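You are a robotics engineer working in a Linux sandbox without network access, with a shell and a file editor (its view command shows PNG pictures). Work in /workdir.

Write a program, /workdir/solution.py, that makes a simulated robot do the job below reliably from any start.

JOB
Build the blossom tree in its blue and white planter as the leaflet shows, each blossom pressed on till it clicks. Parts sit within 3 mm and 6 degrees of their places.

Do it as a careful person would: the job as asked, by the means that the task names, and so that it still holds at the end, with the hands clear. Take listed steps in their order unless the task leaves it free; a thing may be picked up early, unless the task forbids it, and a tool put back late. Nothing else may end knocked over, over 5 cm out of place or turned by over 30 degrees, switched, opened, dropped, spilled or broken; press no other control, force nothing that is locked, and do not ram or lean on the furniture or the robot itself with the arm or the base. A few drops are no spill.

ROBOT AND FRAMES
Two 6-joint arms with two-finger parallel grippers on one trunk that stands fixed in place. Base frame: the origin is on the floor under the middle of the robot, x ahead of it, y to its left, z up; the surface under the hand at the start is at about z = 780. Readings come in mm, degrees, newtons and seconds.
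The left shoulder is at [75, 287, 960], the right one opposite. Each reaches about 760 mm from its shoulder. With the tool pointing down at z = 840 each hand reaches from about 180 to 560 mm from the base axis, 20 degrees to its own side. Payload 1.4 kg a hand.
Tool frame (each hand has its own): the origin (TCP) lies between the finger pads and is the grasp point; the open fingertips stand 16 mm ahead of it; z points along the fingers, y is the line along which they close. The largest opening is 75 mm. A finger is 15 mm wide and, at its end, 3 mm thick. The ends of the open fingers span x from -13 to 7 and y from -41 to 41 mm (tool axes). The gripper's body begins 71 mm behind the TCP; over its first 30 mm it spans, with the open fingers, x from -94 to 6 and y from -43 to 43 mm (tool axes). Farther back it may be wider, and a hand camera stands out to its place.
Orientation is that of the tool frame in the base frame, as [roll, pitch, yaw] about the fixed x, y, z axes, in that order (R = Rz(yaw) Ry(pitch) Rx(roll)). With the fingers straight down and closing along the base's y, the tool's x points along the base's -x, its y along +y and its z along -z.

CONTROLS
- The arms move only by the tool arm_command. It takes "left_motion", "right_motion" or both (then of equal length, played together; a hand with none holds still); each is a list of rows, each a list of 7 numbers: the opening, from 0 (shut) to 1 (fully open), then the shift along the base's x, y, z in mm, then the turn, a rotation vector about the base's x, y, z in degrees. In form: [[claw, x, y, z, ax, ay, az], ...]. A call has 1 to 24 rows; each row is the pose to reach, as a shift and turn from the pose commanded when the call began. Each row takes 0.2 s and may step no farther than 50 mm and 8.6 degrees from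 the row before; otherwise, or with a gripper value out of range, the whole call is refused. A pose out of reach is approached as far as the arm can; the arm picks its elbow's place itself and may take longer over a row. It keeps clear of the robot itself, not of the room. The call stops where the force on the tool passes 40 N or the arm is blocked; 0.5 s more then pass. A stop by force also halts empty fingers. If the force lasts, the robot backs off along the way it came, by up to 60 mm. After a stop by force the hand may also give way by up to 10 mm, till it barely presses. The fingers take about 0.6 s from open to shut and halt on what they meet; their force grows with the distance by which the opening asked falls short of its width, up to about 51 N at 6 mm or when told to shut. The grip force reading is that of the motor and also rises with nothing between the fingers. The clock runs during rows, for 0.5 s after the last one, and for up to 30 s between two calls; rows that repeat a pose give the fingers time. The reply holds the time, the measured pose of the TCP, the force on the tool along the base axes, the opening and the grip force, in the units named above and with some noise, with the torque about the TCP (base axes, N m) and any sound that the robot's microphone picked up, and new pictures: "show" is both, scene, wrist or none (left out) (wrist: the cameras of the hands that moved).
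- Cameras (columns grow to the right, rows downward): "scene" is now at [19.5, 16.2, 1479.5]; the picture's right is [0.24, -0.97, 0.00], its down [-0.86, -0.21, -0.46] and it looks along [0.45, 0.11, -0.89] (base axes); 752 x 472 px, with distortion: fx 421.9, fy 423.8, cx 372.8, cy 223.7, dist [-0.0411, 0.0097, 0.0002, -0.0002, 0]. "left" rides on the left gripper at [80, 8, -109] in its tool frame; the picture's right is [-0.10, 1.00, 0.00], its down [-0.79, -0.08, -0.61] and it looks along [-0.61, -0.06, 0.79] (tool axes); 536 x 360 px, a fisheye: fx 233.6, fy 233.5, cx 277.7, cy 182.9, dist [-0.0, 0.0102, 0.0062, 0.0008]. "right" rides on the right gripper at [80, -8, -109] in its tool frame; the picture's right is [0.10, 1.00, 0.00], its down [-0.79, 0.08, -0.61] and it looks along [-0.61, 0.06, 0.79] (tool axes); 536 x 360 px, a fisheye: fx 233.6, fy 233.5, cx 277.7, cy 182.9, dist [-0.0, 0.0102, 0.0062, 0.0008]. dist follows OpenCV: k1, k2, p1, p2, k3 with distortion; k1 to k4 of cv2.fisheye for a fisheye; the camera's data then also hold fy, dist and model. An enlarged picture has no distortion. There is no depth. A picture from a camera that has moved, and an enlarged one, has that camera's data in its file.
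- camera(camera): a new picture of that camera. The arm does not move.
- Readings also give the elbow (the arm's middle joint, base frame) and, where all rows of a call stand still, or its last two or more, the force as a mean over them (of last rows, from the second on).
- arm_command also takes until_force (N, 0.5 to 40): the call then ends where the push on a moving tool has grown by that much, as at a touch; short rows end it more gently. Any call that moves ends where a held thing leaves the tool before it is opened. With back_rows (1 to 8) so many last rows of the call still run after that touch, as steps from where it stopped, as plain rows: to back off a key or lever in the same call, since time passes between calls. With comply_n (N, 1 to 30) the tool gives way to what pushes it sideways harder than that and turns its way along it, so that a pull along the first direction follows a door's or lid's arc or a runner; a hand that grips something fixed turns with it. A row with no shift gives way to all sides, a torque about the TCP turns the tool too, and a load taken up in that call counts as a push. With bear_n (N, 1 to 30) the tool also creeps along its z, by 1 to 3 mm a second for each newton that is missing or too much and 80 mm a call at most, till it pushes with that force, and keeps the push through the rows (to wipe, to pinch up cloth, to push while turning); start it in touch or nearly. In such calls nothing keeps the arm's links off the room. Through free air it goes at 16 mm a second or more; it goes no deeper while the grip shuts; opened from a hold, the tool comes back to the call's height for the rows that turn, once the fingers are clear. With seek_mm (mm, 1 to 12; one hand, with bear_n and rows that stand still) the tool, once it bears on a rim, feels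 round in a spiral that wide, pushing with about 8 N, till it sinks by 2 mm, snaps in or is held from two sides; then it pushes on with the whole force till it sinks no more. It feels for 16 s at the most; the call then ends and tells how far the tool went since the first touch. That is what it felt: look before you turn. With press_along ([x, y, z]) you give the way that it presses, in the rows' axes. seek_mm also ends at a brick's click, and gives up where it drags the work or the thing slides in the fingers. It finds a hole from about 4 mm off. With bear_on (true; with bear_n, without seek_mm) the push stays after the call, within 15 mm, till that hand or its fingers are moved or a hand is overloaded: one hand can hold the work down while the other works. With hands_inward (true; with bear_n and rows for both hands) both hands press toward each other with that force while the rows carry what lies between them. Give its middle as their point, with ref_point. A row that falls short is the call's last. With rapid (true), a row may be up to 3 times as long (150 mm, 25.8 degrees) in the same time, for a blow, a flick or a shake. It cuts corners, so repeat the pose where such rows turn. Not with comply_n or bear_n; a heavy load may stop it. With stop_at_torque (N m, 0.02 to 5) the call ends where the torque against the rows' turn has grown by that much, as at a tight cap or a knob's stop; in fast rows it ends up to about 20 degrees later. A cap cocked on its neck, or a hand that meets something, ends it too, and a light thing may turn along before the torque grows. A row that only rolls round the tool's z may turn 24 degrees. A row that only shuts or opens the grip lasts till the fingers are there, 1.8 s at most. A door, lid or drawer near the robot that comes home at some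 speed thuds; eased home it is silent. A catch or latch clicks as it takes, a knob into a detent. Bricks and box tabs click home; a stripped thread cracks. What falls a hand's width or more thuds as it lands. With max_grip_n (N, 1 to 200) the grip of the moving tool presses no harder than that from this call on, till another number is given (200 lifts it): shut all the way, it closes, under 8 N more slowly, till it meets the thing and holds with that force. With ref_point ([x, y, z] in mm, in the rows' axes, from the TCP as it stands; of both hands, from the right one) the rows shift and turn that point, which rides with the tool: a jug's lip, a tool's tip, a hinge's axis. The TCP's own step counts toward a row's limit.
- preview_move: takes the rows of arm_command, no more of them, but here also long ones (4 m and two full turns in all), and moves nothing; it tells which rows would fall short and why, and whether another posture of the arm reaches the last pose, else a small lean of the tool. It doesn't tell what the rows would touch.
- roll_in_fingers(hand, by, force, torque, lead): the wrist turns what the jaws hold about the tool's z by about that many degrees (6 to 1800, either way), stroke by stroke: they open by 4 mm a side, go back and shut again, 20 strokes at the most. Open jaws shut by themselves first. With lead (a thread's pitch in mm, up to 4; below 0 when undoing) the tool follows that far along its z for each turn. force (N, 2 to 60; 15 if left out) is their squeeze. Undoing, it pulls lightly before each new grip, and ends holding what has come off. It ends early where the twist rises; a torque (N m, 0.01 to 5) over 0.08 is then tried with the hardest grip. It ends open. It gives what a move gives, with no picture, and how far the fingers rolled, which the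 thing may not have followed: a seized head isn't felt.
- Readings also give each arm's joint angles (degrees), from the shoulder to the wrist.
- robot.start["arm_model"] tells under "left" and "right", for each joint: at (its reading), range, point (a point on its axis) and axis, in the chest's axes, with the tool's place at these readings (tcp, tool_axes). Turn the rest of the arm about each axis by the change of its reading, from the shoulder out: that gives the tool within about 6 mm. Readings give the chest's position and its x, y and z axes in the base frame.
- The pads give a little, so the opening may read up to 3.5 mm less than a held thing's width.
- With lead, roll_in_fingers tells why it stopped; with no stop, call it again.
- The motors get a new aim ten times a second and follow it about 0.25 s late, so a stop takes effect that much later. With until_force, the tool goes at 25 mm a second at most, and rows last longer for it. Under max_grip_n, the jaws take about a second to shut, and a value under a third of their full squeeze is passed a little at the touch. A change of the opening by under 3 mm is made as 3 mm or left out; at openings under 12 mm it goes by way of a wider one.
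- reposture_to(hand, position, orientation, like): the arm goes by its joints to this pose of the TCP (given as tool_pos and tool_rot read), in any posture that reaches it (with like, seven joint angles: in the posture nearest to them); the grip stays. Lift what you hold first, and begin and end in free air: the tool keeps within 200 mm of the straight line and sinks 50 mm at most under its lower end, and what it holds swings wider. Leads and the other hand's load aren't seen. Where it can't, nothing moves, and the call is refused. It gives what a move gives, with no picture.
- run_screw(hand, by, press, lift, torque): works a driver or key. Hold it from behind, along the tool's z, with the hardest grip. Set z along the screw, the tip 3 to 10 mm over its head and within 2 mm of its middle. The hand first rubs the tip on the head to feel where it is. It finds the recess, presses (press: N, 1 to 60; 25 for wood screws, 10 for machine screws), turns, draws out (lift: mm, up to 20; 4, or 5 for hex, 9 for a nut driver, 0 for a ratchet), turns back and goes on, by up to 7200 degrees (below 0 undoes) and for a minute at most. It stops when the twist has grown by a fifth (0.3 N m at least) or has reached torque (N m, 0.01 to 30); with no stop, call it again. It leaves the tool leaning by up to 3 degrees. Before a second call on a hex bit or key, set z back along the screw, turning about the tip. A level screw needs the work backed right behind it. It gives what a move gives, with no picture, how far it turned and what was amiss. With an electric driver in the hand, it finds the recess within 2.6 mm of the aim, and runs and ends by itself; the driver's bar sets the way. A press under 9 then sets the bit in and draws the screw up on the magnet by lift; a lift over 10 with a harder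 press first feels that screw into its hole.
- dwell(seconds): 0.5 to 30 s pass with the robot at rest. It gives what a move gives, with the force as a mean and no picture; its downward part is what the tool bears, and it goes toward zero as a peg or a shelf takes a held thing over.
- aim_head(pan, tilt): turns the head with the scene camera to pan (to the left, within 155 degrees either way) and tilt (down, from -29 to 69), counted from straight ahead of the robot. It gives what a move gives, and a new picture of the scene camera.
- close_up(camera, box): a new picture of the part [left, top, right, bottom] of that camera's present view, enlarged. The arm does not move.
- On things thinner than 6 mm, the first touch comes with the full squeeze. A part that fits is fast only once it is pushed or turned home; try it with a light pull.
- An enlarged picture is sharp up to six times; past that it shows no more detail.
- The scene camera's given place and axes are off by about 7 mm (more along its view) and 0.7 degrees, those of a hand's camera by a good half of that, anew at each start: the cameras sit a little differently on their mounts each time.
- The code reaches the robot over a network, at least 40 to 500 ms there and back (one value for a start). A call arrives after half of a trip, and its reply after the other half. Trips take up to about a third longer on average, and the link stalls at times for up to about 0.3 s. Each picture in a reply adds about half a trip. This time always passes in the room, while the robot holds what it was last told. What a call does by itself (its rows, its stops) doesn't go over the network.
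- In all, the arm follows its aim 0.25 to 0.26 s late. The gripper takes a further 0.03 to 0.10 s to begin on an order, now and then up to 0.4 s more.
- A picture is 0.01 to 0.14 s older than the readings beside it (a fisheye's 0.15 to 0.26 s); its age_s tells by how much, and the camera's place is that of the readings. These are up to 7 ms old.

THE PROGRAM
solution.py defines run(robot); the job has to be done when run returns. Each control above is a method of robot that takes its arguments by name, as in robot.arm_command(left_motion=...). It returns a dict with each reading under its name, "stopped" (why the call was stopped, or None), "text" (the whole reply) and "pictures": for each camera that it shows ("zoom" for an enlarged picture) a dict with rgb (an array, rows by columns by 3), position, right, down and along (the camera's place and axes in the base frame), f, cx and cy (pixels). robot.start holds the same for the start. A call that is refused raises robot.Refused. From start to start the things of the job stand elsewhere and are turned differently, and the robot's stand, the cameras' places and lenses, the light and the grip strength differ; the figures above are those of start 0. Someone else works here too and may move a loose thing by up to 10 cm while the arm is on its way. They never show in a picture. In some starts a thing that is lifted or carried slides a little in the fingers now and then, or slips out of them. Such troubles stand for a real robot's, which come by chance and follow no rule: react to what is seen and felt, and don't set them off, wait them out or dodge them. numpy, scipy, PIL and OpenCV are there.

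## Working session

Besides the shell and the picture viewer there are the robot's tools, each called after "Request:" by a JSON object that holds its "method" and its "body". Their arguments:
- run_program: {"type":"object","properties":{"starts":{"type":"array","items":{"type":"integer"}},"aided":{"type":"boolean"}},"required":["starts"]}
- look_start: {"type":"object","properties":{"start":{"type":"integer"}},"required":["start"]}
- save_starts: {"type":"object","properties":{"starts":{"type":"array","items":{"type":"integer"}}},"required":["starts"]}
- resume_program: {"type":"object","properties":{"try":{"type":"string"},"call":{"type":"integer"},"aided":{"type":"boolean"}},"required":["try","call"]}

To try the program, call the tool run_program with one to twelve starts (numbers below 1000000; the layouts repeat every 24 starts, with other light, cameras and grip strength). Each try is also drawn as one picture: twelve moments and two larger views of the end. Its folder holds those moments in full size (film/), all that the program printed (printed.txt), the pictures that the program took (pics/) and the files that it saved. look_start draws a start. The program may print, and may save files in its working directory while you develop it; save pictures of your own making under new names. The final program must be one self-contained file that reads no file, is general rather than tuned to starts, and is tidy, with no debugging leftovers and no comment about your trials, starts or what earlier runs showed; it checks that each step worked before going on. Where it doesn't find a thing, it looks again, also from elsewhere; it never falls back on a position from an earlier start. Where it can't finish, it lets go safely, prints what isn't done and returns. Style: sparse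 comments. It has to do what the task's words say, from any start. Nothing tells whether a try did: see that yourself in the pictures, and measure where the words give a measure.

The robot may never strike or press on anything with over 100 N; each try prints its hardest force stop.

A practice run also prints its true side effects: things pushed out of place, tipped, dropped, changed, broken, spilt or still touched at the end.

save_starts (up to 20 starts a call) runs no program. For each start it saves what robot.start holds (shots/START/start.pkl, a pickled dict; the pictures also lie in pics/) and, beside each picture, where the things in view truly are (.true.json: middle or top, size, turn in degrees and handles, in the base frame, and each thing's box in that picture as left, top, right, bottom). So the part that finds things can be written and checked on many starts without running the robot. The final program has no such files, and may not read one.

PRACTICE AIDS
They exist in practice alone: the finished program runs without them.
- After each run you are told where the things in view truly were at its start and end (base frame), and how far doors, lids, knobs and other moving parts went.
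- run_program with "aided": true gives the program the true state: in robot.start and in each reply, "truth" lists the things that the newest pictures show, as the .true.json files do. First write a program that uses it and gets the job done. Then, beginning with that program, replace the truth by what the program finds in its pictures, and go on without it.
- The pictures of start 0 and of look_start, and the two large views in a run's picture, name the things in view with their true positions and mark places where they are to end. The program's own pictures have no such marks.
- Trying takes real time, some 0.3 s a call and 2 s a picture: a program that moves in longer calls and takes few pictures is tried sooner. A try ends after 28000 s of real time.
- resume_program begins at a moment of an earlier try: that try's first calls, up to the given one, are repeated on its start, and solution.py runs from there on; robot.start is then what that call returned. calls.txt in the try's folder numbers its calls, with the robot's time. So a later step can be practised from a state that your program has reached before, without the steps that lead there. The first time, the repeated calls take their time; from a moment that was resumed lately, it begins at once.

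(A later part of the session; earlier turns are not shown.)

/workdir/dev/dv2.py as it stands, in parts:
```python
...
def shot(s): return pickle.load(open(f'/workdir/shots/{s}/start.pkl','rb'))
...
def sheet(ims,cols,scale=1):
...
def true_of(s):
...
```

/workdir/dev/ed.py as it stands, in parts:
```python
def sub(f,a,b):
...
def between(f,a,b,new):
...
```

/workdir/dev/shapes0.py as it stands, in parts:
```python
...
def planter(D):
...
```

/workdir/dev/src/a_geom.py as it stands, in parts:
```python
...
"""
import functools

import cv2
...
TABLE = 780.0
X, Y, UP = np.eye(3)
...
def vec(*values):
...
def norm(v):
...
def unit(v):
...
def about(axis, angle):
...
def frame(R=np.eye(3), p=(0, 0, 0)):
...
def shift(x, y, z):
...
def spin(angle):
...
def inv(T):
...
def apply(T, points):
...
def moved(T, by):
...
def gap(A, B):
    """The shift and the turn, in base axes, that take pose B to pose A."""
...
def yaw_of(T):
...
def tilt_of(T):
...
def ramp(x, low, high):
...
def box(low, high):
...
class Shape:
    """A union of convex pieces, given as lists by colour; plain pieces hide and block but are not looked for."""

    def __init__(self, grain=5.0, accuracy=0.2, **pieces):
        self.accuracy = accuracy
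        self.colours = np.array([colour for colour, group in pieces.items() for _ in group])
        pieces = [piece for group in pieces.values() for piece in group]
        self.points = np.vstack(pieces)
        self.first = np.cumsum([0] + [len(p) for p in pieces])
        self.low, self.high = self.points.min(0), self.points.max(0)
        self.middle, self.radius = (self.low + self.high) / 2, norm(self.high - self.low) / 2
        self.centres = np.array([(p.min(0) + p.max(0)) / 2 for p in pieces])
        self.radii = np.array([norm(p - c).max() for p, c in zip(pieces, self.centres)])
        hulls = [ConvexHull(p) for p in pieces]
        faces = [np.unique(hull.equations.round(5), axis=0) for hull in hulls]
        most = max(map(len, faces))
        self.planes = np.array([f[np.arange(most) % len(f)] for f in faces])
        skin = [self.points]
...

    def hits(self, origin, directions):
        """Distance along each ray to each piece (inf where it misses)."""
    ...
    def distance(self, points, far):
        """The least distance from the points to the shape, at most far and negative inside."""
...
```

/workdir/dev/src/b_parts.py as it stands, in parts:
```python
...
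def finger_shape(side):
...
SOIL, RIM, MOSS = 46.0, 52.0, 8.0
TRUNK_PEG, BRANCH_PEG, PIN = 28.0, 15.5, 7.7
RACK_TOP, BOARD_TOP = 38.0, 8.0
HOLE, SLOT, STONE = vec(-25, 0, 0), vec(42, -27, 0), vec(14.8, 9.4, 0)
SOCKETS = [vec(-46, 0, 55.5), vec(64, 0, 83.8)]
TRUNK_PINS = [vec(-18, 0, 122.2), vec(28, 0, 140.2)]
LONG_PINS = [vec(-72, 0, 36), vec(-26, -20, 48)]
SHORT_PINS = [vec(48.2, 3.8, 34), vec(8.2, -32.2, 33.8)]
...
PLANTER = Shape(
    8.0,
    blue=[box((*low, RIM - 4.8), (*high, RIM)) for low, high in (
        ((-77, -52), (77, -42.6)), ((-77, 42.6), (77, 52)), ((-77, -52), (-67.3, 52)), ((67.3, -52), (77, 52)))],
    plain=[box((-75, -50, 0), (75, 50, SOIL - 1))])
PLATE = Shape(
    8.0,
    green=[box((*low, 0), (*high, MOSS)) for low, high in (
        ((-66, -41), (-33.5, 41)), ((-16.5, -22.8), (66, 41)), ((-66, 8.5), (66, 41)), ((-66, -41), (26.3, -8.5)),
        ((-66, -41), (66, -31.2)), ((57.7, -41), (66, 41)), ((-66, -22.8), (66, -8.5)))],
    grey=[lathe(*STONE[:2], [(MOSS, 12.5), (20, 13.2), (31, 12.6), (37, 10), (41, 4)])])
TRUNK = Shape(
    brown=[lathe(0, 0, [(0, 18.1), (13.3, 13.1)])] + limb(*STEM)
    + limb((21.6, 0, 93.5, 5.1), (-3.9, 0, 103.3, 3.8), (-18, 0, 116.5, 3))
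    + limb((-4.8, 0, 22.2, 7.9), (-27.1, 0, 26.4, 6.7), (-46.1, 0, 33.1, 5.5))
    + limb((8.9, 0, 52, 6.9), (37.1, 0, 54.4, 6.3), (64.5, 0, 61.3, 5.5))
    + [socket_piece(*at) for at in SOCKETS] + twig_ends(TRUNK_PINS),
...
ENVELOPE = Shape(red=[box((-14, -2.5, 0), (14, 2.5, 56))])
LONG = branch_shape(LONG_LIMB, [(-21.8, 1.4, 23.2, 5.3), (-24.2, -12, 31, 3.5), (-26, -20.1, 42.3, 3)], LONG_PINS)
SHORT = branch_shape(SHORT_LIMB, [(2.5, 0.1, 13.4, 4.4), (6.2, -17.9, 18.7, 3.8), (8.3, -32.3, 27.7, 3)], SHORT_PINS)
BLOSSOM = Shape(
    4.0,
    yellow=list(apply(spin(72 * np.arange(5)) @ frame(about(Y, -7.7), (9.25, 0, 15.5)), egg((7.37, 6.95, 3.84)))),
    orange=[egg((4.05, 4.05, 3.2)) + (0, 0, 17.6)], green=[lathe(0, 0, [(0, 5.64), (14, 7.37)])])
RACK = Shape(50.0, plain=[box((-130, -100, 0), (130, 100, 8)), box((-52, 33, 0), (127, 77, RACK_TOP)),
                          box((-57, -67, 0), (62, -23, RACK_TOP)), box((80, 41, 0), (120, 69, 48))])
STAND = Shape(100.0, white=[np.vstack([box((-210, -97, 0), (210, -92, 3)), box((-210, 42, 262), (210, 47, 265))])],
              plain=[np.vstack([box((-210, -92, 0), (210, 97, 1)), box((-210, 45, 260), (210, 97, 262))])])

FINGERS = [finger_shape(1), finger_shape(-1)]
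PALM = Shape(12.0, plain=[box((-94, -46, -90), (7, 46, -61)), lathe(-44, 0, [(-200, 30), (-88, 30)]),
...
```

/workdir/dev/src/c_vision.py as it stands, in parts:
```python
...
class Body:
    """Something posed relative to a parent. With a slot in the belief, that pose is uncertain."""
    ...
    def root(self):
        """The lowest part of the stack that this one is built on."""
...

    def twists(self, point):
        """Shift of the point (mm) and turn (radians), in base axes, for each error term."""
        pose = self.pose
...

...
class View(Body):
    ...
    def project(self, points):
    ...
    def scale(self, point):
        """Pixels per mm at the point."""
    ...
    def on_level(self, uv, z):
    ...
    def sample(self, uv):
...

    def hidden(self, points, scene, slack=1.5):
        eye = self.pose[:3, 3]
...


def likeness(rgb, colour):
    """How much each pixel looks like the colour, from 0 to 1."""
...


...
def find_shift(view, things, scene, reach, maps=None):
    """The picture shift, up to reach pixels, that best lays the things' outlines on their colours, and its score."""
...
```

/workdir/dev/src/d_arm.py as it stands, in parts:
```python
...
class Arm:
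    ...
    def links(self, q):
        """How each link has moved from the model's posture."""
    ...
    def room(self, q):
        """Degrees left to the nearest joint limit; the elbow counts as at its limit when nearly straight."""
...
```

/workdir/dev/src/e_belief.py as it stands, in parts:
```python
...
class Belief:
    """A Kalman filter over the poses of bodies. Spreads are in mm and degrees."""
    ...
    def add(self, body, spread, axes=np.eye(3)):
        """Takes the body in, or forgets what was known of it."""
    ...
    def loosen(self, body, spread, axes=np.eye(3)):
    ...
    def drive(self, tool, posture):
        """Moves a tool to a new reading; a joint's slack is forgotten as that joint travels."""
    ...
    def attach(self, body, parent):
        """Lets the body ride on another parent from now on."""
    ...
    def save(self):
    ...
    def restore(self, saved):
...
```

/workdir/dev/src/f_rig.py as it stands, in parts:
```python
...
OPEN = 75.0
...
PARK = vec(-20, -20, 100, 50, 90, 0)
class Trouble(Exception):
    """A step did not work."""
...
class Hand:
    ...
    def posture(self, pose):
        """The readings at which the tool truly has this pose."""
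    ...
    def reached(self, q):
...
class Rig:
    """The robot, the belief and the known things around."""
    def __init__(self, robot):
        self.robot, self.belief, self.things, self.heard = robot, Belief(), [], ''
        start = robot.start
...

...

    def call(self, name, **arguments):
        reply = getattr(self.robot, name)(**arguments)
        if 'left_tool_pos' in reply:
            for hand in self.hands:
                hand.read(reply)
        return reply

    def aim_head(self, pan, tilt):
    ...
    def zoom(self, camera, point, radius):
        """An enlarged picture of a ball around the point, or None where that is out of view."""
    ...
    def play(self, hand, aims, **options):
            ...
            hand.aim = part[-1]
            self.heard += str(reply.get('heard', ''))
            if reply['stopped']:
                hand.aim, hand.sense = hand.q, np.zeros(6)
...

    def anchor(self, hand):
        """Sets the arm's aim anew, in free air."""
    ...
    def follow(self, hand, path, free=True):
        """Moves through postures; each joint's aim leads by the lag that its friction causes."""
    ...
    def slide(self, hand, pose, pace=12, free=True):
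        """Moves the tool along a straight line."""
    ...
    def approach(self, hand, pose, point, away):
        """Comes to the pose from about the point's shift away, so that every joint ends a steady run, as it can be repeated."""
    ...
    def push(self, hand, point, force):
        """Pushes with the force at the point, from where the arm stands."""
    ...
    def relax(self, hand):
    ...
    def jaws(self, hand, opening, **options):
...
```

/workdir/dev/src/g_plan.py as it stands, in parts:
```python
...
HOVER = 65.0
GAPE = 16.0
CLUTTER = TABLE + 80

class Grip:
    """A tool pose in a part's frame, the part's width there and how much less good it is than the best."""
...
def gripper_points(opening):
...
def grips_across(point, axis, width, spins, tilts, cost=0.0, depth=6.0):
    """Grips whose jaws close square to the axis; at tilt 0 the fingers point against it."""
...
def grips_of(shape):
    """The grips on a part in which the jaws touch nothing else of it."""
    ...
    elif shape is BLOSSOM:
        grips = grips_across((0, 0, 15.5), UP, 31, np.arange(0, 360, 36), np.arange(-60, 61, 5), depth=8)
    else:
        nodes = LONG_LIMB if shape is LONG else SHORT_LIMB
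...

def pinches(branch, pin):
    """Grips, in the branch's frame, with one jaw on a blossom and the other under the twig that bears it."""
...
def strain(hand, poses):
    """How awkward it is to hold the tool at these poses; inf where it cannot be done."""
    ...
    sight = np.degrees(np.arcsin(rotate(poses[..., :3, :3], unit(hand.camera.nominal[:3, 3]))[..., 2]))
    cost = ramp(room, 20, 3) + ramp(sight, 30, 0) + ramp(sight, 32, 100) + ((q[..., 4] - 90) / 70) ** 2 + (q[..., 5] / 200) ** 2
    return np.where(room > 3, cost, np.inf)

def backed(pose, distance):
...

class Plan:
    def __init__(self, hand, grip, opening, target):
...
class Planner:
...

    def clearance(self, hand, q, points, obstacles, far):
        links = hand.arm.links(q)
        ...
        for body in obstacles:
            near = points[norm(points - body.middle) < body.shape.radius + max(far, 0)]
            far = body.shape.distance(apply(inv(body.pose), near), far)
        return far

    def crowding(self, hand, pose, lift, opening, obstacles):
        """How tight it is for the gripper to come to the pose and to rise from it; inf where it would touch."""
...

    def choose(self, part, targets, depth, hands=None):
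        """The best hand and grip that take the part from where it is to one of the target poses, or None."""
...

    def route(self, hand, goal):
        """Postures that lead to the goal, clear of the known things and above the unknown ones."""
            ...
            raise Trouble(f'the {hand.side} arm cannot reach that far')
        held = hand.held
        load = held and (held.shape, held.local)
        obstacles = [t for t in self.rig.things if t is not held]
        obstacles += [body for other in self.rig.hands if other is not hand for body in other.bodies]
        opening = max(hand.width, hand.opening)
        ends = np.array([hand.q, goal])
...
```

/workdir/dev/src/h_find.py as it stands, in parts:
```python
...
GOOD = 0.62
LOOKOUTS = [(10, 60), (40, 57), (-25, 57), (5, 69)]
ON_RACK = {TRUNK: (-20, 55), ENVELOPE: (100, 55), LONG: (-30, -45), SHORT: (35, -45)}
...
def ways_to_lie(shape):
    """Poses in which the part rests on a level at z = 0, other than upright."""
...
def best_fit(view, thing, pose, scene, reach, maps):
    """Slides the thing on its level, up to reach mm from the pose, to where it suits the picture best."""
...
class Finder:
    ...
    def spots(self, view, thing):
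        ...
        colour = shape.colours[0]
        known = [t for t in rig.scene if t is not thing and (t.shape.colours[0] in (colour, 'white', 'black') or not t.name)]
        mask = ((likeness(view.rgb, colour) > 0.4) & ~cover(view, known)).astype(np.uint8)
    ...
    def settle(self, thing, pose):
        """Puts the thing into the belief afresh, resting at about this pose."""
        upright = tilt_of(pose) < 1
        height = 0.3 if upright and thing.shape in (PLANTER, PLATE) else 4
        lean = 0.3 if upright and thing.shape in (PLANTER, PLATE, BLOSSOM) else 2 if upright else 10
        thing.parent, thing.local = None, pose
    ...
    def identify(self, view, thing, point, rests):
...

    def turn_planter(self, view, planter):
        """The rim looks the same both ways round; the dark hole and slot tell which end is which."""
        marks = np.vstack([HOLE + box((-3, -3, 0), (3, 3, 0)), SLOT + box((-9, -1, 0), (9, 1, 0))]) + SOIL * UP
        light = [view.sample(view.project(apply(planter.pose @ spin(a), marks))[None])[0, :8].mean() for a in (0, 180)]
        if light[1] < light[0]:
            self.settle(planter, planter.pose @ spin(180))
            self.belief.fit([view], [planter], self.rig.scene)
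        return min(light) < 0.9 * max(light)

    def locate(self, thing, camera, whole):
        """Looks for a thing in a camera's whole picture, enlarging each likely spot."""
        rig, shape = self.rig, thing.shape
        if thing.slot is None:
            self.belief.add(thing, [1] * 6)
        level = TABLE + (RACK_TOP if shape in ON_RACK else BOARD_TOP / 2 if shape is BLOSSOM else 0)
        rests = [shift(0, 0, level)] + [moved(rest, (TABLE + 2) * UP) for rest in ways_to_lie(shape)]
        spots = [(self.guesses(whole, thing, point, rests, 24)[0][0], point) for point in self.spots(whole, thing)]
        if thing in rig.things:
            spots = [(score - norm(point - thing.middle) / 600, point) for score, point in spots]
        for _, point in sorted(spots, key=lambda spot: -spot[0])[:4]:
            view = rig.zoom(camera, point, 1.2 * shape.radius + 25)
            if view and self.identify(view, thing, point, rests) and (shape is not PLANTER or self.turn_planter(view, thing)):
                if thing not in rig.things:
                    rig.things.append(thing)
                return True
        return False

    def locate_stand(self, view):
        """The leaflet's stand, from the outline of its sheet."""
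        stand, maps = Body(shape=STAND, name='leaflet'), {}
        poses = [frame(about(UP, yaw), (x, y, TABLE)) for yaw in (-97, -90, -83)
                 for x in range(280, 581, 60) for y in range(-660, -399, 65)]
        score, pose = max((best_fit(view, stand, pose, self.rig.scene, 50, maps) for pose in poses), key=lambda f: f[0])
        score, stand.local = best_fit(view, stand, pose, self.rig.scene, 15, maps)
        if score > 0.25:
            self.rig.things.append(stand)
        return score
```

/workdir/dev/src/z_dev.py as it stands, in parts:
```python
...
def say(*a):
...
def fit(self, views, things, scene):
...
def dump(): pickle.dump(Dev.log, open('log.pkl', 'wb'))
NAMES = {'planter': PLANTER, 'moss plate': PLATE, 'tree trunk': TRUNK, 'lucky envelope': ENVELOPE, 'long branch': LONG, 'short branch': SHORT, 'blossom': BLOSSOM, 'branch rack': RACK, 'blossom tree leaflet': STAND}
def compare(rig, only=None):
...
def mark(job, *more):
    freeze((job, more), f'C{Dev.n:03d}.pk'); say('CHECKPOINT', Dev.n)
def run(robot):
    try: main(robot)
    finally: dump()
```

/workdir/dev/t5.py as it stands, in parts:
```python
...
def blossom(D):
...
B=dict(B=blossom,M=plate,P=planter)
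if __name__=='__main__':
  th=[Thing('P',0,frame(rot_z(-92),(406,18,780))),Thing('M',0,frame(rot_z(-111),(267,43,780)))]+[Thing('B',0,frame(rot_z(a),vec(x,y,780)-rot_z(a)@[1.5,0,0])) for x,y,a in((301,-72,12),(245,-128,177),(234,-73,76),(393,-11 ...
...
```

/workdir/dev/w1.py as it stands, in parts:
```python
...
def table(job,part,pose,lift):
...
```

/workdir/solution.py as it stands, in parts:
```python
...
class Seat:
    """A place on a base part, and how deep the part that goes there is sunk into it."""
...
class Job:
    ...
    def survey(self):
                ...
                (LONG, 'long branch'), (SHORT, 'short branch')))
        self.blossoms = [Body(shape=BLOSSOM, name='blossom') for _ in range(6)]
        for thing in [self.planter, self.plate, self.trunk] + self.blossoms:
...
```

View /workdir/dev/m.png

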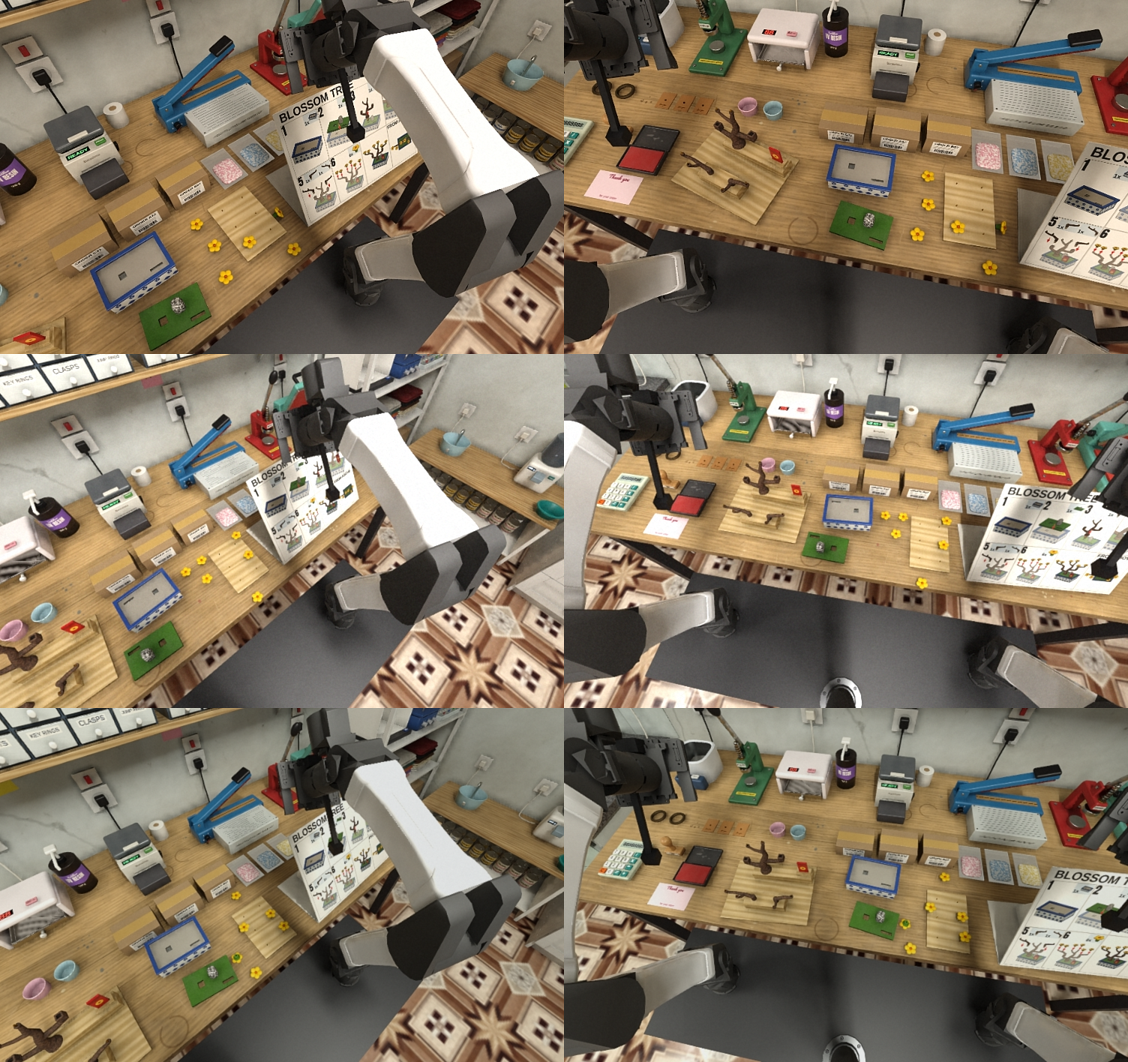

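```bash
cd /workdir/dev; python3 u6.py 2>&1 | cut -c1-200; python3 - <<'EOF'
from dv2 import *
for s in range(24):
    T=true_of(s); g=lambda n:[t for t in T if t['name']==n]
    l=g('blossom tree leaflet'); b=g('blossom board')
    print(s, l and (l[0]['centre'][:2],l[0]['yaw']), b and (b[0]['centre'][:2],b[0]['yaw'],b[0]['size']), [tuple(map(int,t['centre'][:2])) for t in g('blossom') if t['centre'][1]<-270])
EOF
```

```text
0 0.43 (array([ -3.94, -10.39,  -0.5 ]), np.float64(-3.0)) 0.3
0 0.45 (array([-8.39, -6.79, -0.5 ]), np.float64(-3.0)) 0.2
[(0.38, [150.0, -476.0, 850.0]), (0.27, [515.0, 349.0, 850.0]), (0.26, [437.0, 357.0, 850.0]), (0.16, [335.0, 411.0, 850.0])] 1.5985546112060547
3 0.33 (array([17.23,  2.77, -0.5 ]), np.float64(4.000000000000014)) 0.2
3 0.29 (array([16.41, -2.63, -0.5 ]), np.float64(4.000000000000014)) 0.2
[(0.56, [640.0, 365.0, 850.0]), (0.19, [254.0, 8.0, 850.0]), (0.17, [256.0, 346.0, 850.0]), (0.16, [463.0, 525.0, 850.0])] 1.6676607131958008
10 0.33 (array([ 5.41, 12.44, -0.5 ]), np.float64(3.0)) 0.2
10 0.33 (array([11.24, 13.75, -0.5 ]), np.float64(3.0)) 0.2
[(0.45, [492.0, 370.0, 850.0]), (0.27, [141.0, -613.0, 850.0]), (0.19, [189.0, 117.0, 850.0]), (0.16, [363.0, 548.0, 850.0])] 1.8831474781036377
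19 0.36 (array([ 5.92,  6.27, -0.5 ]), np.float64(4.0)) 0.2
19 0.34 (array([  7.45, -16.97,  -0.5 ]), np.float64(-2.999999999999986)) 0.2
[(0.28, [391.0, 324.0, 850.0]), (0.21, [170.0, -251.0, 850.0]), (0.21, [166.0, 266.0, 850.0]), (0.2, [169.0, -108.0, 850.0])] 1.73899507522583
0 ([335.0, -555.0], -94.0) ([365.0, -229.0], -90.0, [120.0, 180.0, 13.0]) [(328, -301)]
1 [] ([461.0, -251.0], -90.0, [120.0, 180.0, 13.0]) [(406, -296), (332, -315)]
2 ([331.0, -527.0], -90.0) ([349.0, -220.0], -86.0, [120.0, 180.0, 13.0]) []
3 ([499.0, -591.0], -94.0) ([478.0, -276.0], -81.0, [120.0, 180.0, 13.0]) [(540, -311), (394, -313)]
4 [] ([362.0, -268.0], -89.0, [120.0, 180.0, 13.0]) [(438, -313), (218, -314), (276, -277)]
5 [] ([345.0, -255.0], -90.0, [120.0, 180.0, 13.0]) [(398, -289), (226, -272)]
6 ([334.0, -547.0], -89.0) ([345.0, -255.0], -90.0, [120.0, 180.0, 13.0]) [(235, -303)]
7 [] ([445.0, -273.0], -84.0, [120.0, 180.0, 13.0]) [(507, -308), (448, -304)]
8 [] ([395.0, -255.0], -90.0, [120.0, 180.0, 13.0]) [(289, -293)]
9 [] ([358.0, -270.0], -90.0, [120.0, 180.0, 13.0]) [(436, -292)]
10 ([399.0, -515.0], -86.0) [] []
11 ([442.0, -461.0], -83.0) ([445.0, -155.0], -90.0, [120.0, 180.0, 13.0]) []
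12 [] ([345.0, -255.0], -90.0, [120.0, 180.0, 13.0]) [(324, -308), (428, -291), (226, -314)]
13 [] ([373.0, -223.0], -93.0, [120.0, 180.0, 13.0]) []
14 [] ([337.0, -149.0], -92.0, [120.0, 180.0, 13.0]) []
15 [] ([462.0, -214.0], -91.0, [120.0, 180.0, 13.0]) []
16 [] ([374.0, -252.0], -92.0, [120.0, 180.0, 13.0]) [(430, -313), (322, -308)]
17 [] ([318.0, -278.0], -89.0, [120.0, 180.0, 13.0]) [(237, -293), (351, -273)]
18 [] ([401.0, -298.0], -91.0, [120.0, 180.0, 13.0]) [(329, -351), (269, -326)]
19 ([324.0, -586.0], -87.0) ([325.0, -244.0], -90.0, [120.0, 180.0, 13.0]) [(274, -285), (333, -281)]
20 [] ([345.0, -155.0], -90.0, [120.0, 180.0, 13.0]) []
21 ([420.0, -566.0], -92.0) ([445.0, -255.0], -90.0, [120.0, 180.0, 13.0]) [(366, -305), (543, -321)]
22 [] ([352.0, -170.0], -84.0, [120.0, 180.0, 13.0]) []
23 [] ([416.0, -222.0], -91.0, [120.0, 180.0, 13.0]) []
```

```bash
cd /workdir/dev; cp -r src old/src_ctx4; cat > p1.py <<'EOF'
from ed import *
# geometry
sub('a_geom.py', '''    def __init__(self, grain=5.0, accuracy=0.2, **pieces):
        self.accuracy = accuracy
''', '''    def __init__(self, grain=5.0, accuracy=0.2, margin=0.0, **pieces):
        self.accuracy, self.margin = accuracy, margin
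''')
sub('b_parts.py', "STAND = Shape(100.0, white=", "STAND = Shape(100.0, margin=12.0,\n              white=")
sub('b_parts.py', "FINGERS = [finger_shape(1)", "DEPTH = {PLATE: RIM - SOIL, TRUNK: TRUNK_PEG, ENVELOPE: 16.0, LONG: BRANCH_PEG, SHORT: BRANCH_PEG, BLOSSOM: PIN}\n\nFINGERS = [finger_shape(1)")
# vision
between('c_vision.py', "    def hidden(self, points", "def likeness", '''
def share_seen(eye, points, scene):
    """The share of the points that nothing of the scene hides from the eye."""
    free = np.ones(len(points), bool)
    for other in scene:
        back = inv(other.pose)
        t = other.shape.hits(apply(back, eye), unit(points - eye) @ back[:3, :3].T)
        free &= t.min(1) > norm(points - eye) - 1.5
    return free.mean() if len(points) else 0.0


''')
sub('c_vision.py', '''    def twists(self, point):
        """Shift of the point (mm) and turn (radians), in base axes, for each error term."""''', '''    def rides_on(self, other):
        return self is other or (self.parent is not None and self.parent.rides_on(other))

    def twists(self, point):
        """Shift of the point (mm) and turn (radians), in base axes, for each error term."""''')
# rig
sub('f_rig.py', '''        reply = getattr(self.robot, name)(**arguments)
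''', '''        try:
            reply = getattr(self.robot, name)(**arguments)
        except self.robot.Refused as refusal:
            raise Trouble(f'{name} was refused: {refusal}') from None
        self.clicks += 'snap' in str(reply.get('heard'))
''')
sub('f_rig.py', "            self.heard += str(reply.get('heard', ''))\n", "")
sub('f_rig.py', "self.robot, self.belief, self.things, self.heard = robot, Belief(), [], ''", "self.robot, self.belief, self.things, self.clicks = robot, Belief(), [], 0")
sub('f_rig.py', '''    def call(self, name''', '''    def other(self, hand):
        return self.hands[hand is self.hands[0]]

    def call(self, name''')
# planner
sub('g_plan.py', '''        grips = grips_across((0, 0, 15.5), UP, 31, np.arange(0, 360, 36), np.arange(-60, 61, 5), depth=8)
''', '''        grips = (grips_across((0, 0, 15.5), UP, 31, np.arange(0, 360, 36), np.arange(-60, 61, 5), depth=9)
                 + grips_across((0, 0, 5), -UP, 12.6, np.arange(0, 360, 36), np.arange(-60, 61, 10), 0.5, depth=11))
''')
between('g_plan.py', "class Plan:", "    def clearance", '''class Seat(Body):
    """A pose on a base part, or on the table, where a part may be put, and how much less good it is than the best."""

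    def __init__(self, base, local, cost=0.0):
        super().__init__(local, base)
        self.cost = cost


class Plan:
    def __init__(self, hand, grip, seat, cost):
        self.hand, self.grip, self.seat, self.cost = hand, grip, seat, cost


def cheapest_chain(cost, extra, goals, legs):
    """The least total and the (place, hold) pairs of a chain of shared holds from place 0 to one of the last places."""
    final = np.arange(len(cost)) >= len(cost) - goals
    togo, layers = np.where(final, extra, np.inf), []
    for _ in range(legs):
        layers.append(cost + togo[:, None])
        togo = extra + np.where(final, 0, (cost + layers[-1].min(0)).min(1))
        total, togo[0] = togo[0], np.inf
    place, chain = 0, []
    while np.isfinite(total) and not final[place]:
        onward = layers.pop()
        hold = (cost[place] + onward.min(0)).argmin()
        chain += [(place, hold), (onward[:, hold].argmin(), hold)]
        place = chain[-1][0]
    return total, chain


class Planner:
    def __init__(self, rig):
        self.rig = rig

    def swept(self, hand, q, opening, load=()):
        """Points of the gripper and of its load at each posture."""
        points = [apply(inv(hand.pose) @ thing.pose, thing.shape.skin) for thing in load]
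        return apply(hand.reached(q), np.vstack(points + [gripper_points(opening)]))

''')
between('g_plan.py', "            near = points[norm(points - body.middle)", "        return far", '''            far += body.shape.margin
            near = points[norm(points - body.middle) < body.shape.radius + max(far, 0)]
            far = body.shape.distance(apply(inv(body.pose), near), far) - body.shape.margin
''')
between('g_plan.py', "    def choose(self", "    def route(self", '''    def choose(self, part, goals, stops=()):
        """The first leg of the best way to bring the part to one of the goals, if need be by way of stops, or None."""
        rig, lift = self.rig, DEPTH[part.shape] + LIFT
        others = [thing for thing in rig.things if not thing.rides_on(part)]
        stops = [seat for seat in stops if self.has_room(part, seat, others)]
        seats = [Seat(None, part.pose), *stops, *goals]
        places, holds, cost = np.array([seat.pose for seat in seats]), [], []
        for hand in rig.hands:
            grips = grips_of(part.shape) + [Grip(inv(part.local), hand.width, 0)] * (hand.held is part)
            at = places[:, None] @ np.array([grip.pose for grip in grips])
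            cost.append(0.5 * strain(hand, at) + 0.4 * strain(hand, moved(at, lift * UP))
                        + 0.1 * strain(hand, backed(at, HOVER)) + [grip.cost / 2 for grip in grips])
            holds += [(hand, grip) for grip in grips]
            if isinstance(part.parent, Tool):
                cost[-1][0] = np.inf
                cost[-1][0, -1] = 0 if hand.held is part else np.inf
        cost, extra = np.hstack(cost), np.array([seat.cost for seat in seats])
        checked = cost == 0
        for _ in range(4000):
            total, chain = cheapest_chain(cost, extra, len(goals), 4 if stops else 1)
            if not chain:
                break
            for place, hold in chain:
                if not checked[place, hold]:
                    hand, grip = holds[hold]
                    cost[place, hold] += self.crowding(hand, places[place] @ grip.pose, lift, grip.width + GAPE, others)
                    checked[place, hold] = True
                    break
            else:
                return Plan(*holds[chain[0][1]], seats[chain[1][0]], total)
        return None

    def has_room(self, part, seat, others):
        points = apply(seat.pose, part.shape.skin)
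        if seat.parent:
            points = points[points[:, 2] > seat.pose[2, 3] + DEPTH[part.shape] + 4]
        need = 4 if seat.parent else 15
        return all(other.shape.distance(apply(inv(other.pose), points), need) >= need for other in others)

    def pinch(self, seat):
        """The best hand and grip to squeeze a blossom onto the pin of this seat, or None."""
        branch, options, plan = seat.parent, [], None
        for grip in pinches(branch.shape, seat.local[:3, 3]):
            pose = branch.pose @ grip.pose
            options += [(grip.cost + strain(hand, pose) + 0.1 * strain(hand, backed(pose, HOVER)), hand, grip)
                        for hand in self.rig.hands]
        for cost, hand, grip in sorted(options, key=lambda option: option[0]):
            best = plan.cost if plan else np.inf
            if cost < best:
                cost += self.crowding(hand, branch.pose @ grip.pose, 0, grip.width + GAPE, self.rig.things)
            if cost < best:
                plan = Plan(hand, grip, seat, cost)
        return plan

    def insight(self, eye, hand, seat):
        """How much a camera at eye adds to the hand's own, for setting what it holds into the seat."""
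        part, base, place = hand.held, seat.parent, seat.pose[:3, 3]
        scene = hand.bodies + [thing for thing in self.rig.things if thing not in (part, base) and thing.shape is not PLATE]
        rim = apply(base.pose, base.shape.skin)
        rim = rim[(norm(rim - place) < 1.5 * part.shape.radius) & (rim[:, 2] > place[2] - 25)]
        seen = [share_seen(eye, points[::1 + len(points) // 50], scene) for points in (apply(part.pose, part.shape.skin), rim)]
        return min(seen) * norm(np.cross(unit(eye - place), unit(hand.camera.pose[:3, 3] - place)))

    def viewpoints(self, hand, seat):
        """Postures, the best first, in which the other hand sees more than the head of this hand's work at the seat."""
        spotter, place = self.rig.other(hand), seat.pose[:3, 3] + 15 * UP
        R = (about(UP, np.arange(0, 360, 20))[:, None, None] @ about(Y, np.arange(100, 171, 14))[:, None]
             @ about(UP, np.arange(0, 360, 45))).reshape(-1, 3, 3)
        poses = np.vstack([frame(R, place - R @ (20, 0, distance)) for distance in (150, 220)])
        poses = poses[spotter.arm.room(spotter.posture(poses)) > 8]
        eyes = (poses @ spotter.camera.local)[:, :3, 3]
        poses, eyes = poses[eyes[:, 2] > place[2] + 45], eyes[eyes[:, 2] > place[2] + 45]
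        gain = np.array([self.insight(eye, hand, seat) for eye in eyes]) - norm(eyes - place) / 1500
        least = self.insight(self.rig.head.pose[:3, 3], hand, seat)
        obstacles = self.rig.things + hand.bodies
        for i in np.argsort(-gain):
            q = spotter.posture(poses[i:i + 1])
            points = self.swept(spotter, q, spotter.width)
            if gain[i] > least and points[..., 2].min() > CLUTTER and self.clearance(spotter, q, points, obstacles, 50) >= 50:
                yield q[0]

''')
sub('g_plan.py', '''        held = hand.held
        load = held and (held.shape, held.local)
        obstacles = [t for t in self.rig.things if t is not held]
        obstacles += [body for other in self.rig.hands if other is not hand for body in other.bodies]
''', '''        load = [thing for thing in self.rig.things if thing.rides_on(hand.tool)]
        obstacles = [thing for thing in self.rig.things if thing not in load] + self.rig.other(hand).bodies
''')
sub('g_plan.py', "GAPE = 16.0\n", "LIFT = 22.0\nGAPE = 16.0\n")
sub('g_plan.py', "cost = ramp(room, 20, 3)", "cost = ramp(room, 20, 5)")
sub('g_plan.py', "np.where(room > 3, cost", "np.where(room > 5, cost")

# finder
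between('h_find.py', "    def turn_planter", None, '''    def turn_planter(self, view, planter):
        """The rim looks the same both ways round; the dark hole tells which end is which."""
        marks = HOLE + SOIL * UP + box((-3, -3, 0), (3, 3, 0))
        light = [view.sample(view.project(apply(planter.pose @ spin(a), marks))[None]).mean() for a in (0, 180)]
        if light[1] < light[0]:
            self.settle(planter, planter.pose @ spin(180))
            self.belief.fit([view], [planter], self.rig.scene)
        return min(light) < 0.9 * max(light)

    def level_under(self, view, point, thing):
        """The height of the planter or rack where the ray through the point meets one, else that of the table."""
        eye, level = view.pose[:3, 3], TABLE
        for other in self.rig.things:
            if other.shape in (PLANTER, PLATE, RACK) and not other.rides_on(thing):
                back = inv(other.pose)
                t = other.shape.hits(apply(back, eye), unit(point - eye)[None] @ back[:3, :3].T).min()
                level = max(level, eye[2] + t * unit(point - eye)[2])
        return level

    def locate(self, thing, camera, whole):
        """Looks for a thing in a camera's whole picture, enlarging each likely spot."""
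        rig, shape, spots = self.rig, thing.shape, []
        if thing.slot is None:
            self.belief.add(thing, [1] * 6)
        for point in self.spots(whole, thing):
            rests = [shift(0, 0, TABLE + RACK_TOP)] if shape in ON_RACK else []
            for level in {TABLE, self.level_under(whole, point, thing)} if thing in rig.things else [TABLE]:
                lying = [moved(rest, (level + 2) * UP) for rest in ways_to_lie(shape)]
                rests += lying + [shift(0, 0, level + BOARD_TOP / 2 * (shape is BLOSSOM))] * (shape not in ON_RACK)
            score = self.guesses(whole, thing, point, rests, 24)[0][0]
            spots.append((score - (thing in rig.things) * norm(point - thing.middle) / 1500, point, rests))
        for _, point, rests in sorted(spots, key=lambda spot: -spot[0])[:4]:
            view = rig.zoom(camera, point, 1.2 * shape.radius + 25)
            if view and self.identify(view, thing, point, rests) and (shape is not PLANTER or self.turn_planter(view, thing)):
                if thing not in rig.things:
                    rig.things.append(thing)
                return True
        return False

    def track(self, root, camera):
        """Follows the planter or the rack, with all that is on it, to where it was moved. Gives the parts seen."""
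        rig, start, maps, found = self.rig, root.local, {}, []
        group = [thing for thing in rig.things if thing.rides_on(root) and thing.shape is not RACK]
        view = group and rig.zoom(camera, root.middle, root.shape.radius + 110)
        if not view:
            return []
        middle = np.mean([thing.middle for thing in group], 0)
        for yaw in range(-30, 31, 6):
            root.local = start @ spin(yaw)
            middle = np.mean([thing.middle for thing in group], 0)
            miss, score = find_shift(view, group, rig.scene, 125 * view.scale(middle), maps)
            found.append((score, moved(root.local, view.on_level(view.project(middle) + miss, middle[2]) - middle)))
        root.local, saved = start, None
        saved = self.belief.save()
        self.settle(root, max(found, key=lambda item: item[0])[1])
        support = rig.look([camera], np.mean([thing.middle for thing in group], 0), root.shape.radius + 30, group)
        seen = [thing for thing in group if support.get(thing, 0) >= GOOD]
        if not seen:
            self.belief.restore(saved)
        return seen

    def recognise(self, thing, seats, camera):
        """Looks whether the thing sits in one of the seats."""
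        rig, saved, trials = self.rig, self.belief.save(), []
        for place in {tuple(seat.pose[:3, 3].round()) for seat in seats}:
            view = rig.zoom(camera, vec(*place) + thing.shape.middle * UP, thing.shape.radius + 40)
            for seat in [seat for seat in seats if view and norm(seat.pose[:3, 3] - place) < 1]:
                self.seat(thing, seat)
                support = self.belief.fit([view], [t for t in rig.things if t.rides_on(thing.root)], rig.scene)
                trials.append((support.get(thing, 0), self.belief.save()))
                self.belief.restore(saved)
        support, state = max(trials, key=lambda trial: trial[0], default=(0, saved))
        self.belief.restore(state if support >= GOOD else saved)
        return support >= GOOD

    def seat(self, thing, seat):
        thing.parent, thing.local = seat.parent, seat.local
        self.belief.add(thing, [1, 1, 2, 3, 3, 3])

    def locate_stand(self, view):
        """The leaflet's stand, from the outline of its sheet."""
        stand, maps = Body(shape=STAND, name='leaflet'), {}

        def best_of(poses, reach):
            return max((best_fit(view, stand, pose, self.rig.scene, reach, maps) for pose in poses), key=lambda f: f[0])

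        _, pose = best_of([frame(about(UP, yaw), (x, y, TABLE)) for yaw in (-96, -90, -84)
                           for x in range(280, 581, 60) for y in range(-660, -399, 65)], 50)
        score, stand.local = best_of(pose @ spin(np.arange(-6, 7, 2)), 35)
        if score > 0.22:
            self.rig.things.append(stand)
        return score > 0.22
''')
sub('h_find.py', "        middle = np.mean([thing.middle for thing in group], 0)\n        for yaw in range(-30", "        for yaw in range(-30")
sub('h_find.py', "        root.local, saved = start, None\n", "        root.local = start\n")
sub('h_find.py', "thing.shape in (PLANTER, PLATE) else 4", "thing.shape in (PLANTER, PLATE, RACK) else 4")
sub('h_find.py', "thing.shape in (PLANTER, PLATE, BLOSSOM) else", "thing.shape in (PLANTER, PLATE, RACK, BLOSSOM) else")
sub('h_find.py', "known = [t for t in rig.scene if t is not thing and", "known = [t for t in rig.scene if not t.rides_on(thing) and")
EOF
python3 p1.py
cat > src/i_job.py <<'EOF'


# ---------------------------------------------------------------- handling parts

class Worker:
    """Takes parts and puts them into seats, checking each move in the pictures."""

    def __init__(self, robot):
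        self.rig = Rig(robot)
        self.belief, self.planner, self.finder = self.rig.belief, Planner(self.rig), Finder(self.rig)
        self.lost, self.clearings, self.spotter = [], [], None

    def travel(self, hand, q):
        self.rig.swing(hand, *self.planner.route(hand, q))

    def park(self, hand):
        if hand is self.spotter:
            self.spotter = None
        if np.abs(hand.q - PARK).max() > 5:
            self.travel(hand, PARK)

    def jolt(self, thing, spread):
        """Allows for the thing having been moved by about the spread, as far as its seat lets it."""
        swing = min(2.0, 70 / thing.shape.radius)
        if thing.parent is None:
            lean = 0.2 if tilt_of(thing.pose) < 3 else 1
            self.belief.loosen(thing, spread * vec(1, 1, 0.2, lean, lean, swing))
        elif isinstance(thing.parent, Tool):
            self.belief.loosen(thing, spread * vec(0.7, 0.7, 0.7, 2, 2, 2))
        else:
            self.belief.loosen(thing, min(spread, 2) * vec(0.3, 0.3, 0.5, 1.3 * swing, 1.3 * swing, swing))
            if thing.root.shape is RACK or spread > 2:
                self.jolt(thing.parent, spread)

    def watch(self, hand, point, radius, *needed, guesses=()):
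        """Looks at what lies around the point. The guesses are other poses that the first needed thing may have."""
        rig = self.rig
        things = [t for t in rig.things if t.slot and norm(t.middle - point) < 1.5 * radius + t.shape.radius]
        spots = np.vstack([apply(t.pose, t.shape.skin[::8]) for t in needed])
        cameras = [hand.camera] + [self.spotter.camera] if self.spotter else [hand.camera]
        if share_seen(rig.head.pose[:3, 3], spots[norm(spots - point) < 45], hand.bodies) > (0.7 if self.spotter else 0.4):
            cameras.append(rig.head)
        views = [view for view in (rig.zoom(camera, point, radius) for camera in cameras) if view]
        for thing in things:
            self.belief.loosen(thing, [0.1] * 6 if thing.parent else [0.1, 0.1, 0.02, 0.02, 0.02, 0.1])
        first = needed[0]
        if first is hand.held:
            guesses = [frame(about(Y, angle), (0, 0, 6)) @ shift(0, 0, -6) @ first.local for angle in (-12, 12, -25, 25, -40, 40)]
        saved, best = self.belief.save(), (-1, None, None)
        for spread, local in [(spread, first.local) for spread in (0, 1.5, 4)] + [(2, local) for local in guesses]:
            self.belief.restore(saved)
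            first.local = local
            for thing in needed:
                self.jolt(thing, spread)
            support = self.belief.fit(views, things + ([] if hand.held else hand.fingers), rig.scene)
            support = [support.get(thing, 0) for thing in needed]
            if sum(support) > best[0] + 0.05:
                best = sum(support), support, self.belief.save()
            if min(best[1]) > (0.85 if spread < 2 else 0.75):
                break
        self.belief.restore(best[2])
        missing = [thing for thing, support in zip(needed, best[1]) if support < GOOD]
        if missing:
            self.lost += [thing for thing in missing if thing not in self.lost]
            raise Trouble(f'the {missing[0].name} is not where it was expected')

    def reach(self, plan, base, *needed):
        """Brings the open jaws to the plan's grip on the base, looking twice on the way."""
        rig, hand, part = self.rig, plan.hand, needed[0]

        def grasp(distance=0):
            return backed(base.pose @ plan.grip.pose, distance)

        def come(distance):
            rig.approach(hand, grasp(distance), grasp()[:3, 3], -15 * grasp()[:3, 2])
            return apply(inv(grasp(distance)), hand.pose[:3, 3])

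        self.park(rig.other(hand))
        hand.opening = min(plan.grip.width + GAPE, OPEN)
        self.travel(hand, hand.posture(grasp(HOVER)))
        self.watch(hand, part.middle, part.shape.radius + 50, *needed)
        come(26)
        self.watch(hand, part.middle, part.shape.radius + 30, *needed)
        for attempt in range(8):
            miss = come(0)
            say('grasp err', miss)
            if norm(miss * (1, 1, 0.6)) < 1.3 + 0.2 * attempt:
                return
        raise Trouble(f'the {hand.side} hand does not get to the {part.name}')

    def take(self, part, plan):
        rig, hand = self.rig, plan.hand
        self.reach(plan, part, part)
        rig.jaws(hand, 0, max_grip_n=30)
        say('width', hand.width, plan.grip.width)
        if not max(plan.grip.width - 5.5, 1) < hand.width < plan.grip.width + 4.5:
            self.jolt(part, 3)
            raise Trouble(f'the {hand.side} hand missed the {part.name}')
        if part.parent is None and part.shape in (PLATE, BLOSSOM) and part.pose[2, 3] < TABLE + 4:
            self.clearings += [apply(part.pose, (x, 0, 0))[:2] for x in ((0, -35, 35) if part.shape is PLATE else (0,))]
        self.belief.attach(part, hand.tool)
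        hand.held = part
        self.jolt(part, 1.5)
        self.watch(hand, part.middle, part.shape.radius + 25, part)
        rig.slide(hand, moved(hand.pose, (DEPTH[part.shape] + LIFT) * UP), pace=6, free=False)
        say('lifted', hand.force, hand.width)
        self.jolt(part, 1)
        self.watch(hand, part.middle, part.shape.radius + 25, part)

    def release(self, hand, seat):
        rig, part = self.rig, hand.held
        self.belief.attach(part, seat.parent)
        hand.held = None
        rig.jaws(hand, hand.width + GAPE - 2)
        rig.slide(hand, backed(hand.pose, 45))
        for thing in filter(None, (part, seat.parent)):
            self.jolt(thing, 1.5)
        self.watch(hand, part.middle, part.shape.radius + 50, part, guesses=[seat.local])
        say('left', gap(part.local, seat.local))

    def lay(self, hand, seat):
        """Puts what the hand holds on the table."""
        part = hand.held
        self.travel(hand, hand.posture(moved(seat.pose, LIFT * UP) @ inv(part.local)))
        self.jolt(part, 0.5)
        self.watch(hand, part.middle, part.shape.radius + 25, part)
        self.rig.slide(hand, seat.pose @ inv(part.local), pace=3, free=False)
        self.release(hand, seat)

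    def post_spotter(self, hand, seat):
        """Has the other hand look on where the head sees too little."""
        other = self.rig.other(hand)
        insight = self.planner.insight(self.rig.head.pose[:3, 3], hand, seat)
        say('head insight', round(insight, 2))
        if insight < 0.5:
            for q in itertools.islice(self.planner.viewpoints(hand, seat), 3):
                with contextlib.suppress(Trouble):
                    self.travel(other, q)
                    self.spotter = other
                    say('spotter', q, round(self.planner.insight(other.camera.pose[:3, 3], hand, seat), 2))
                    return

    def insert(self, hand, seat):
        """Lines the held part up over its seat, dips it in with the shoulder alone and slides it home."""
        rig, part, base = self.rig, hand.held, seat.parent
        depth, end = DEPTH[part.shape], part.shape.low * UP
        play = 1.0 if part.shape is BLOSSOM else 0.5

        def above(height):
            return moved(seat.pose, height * seat.pose[:3, 2]) @ inv(part.local)

        def tip():
            return apply(part.pose, end)

        def miss():
            """The tip's place from the middle of the seat's mouth."""
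            return apply(inv(seat.pose), tip()) - end - depth * UP

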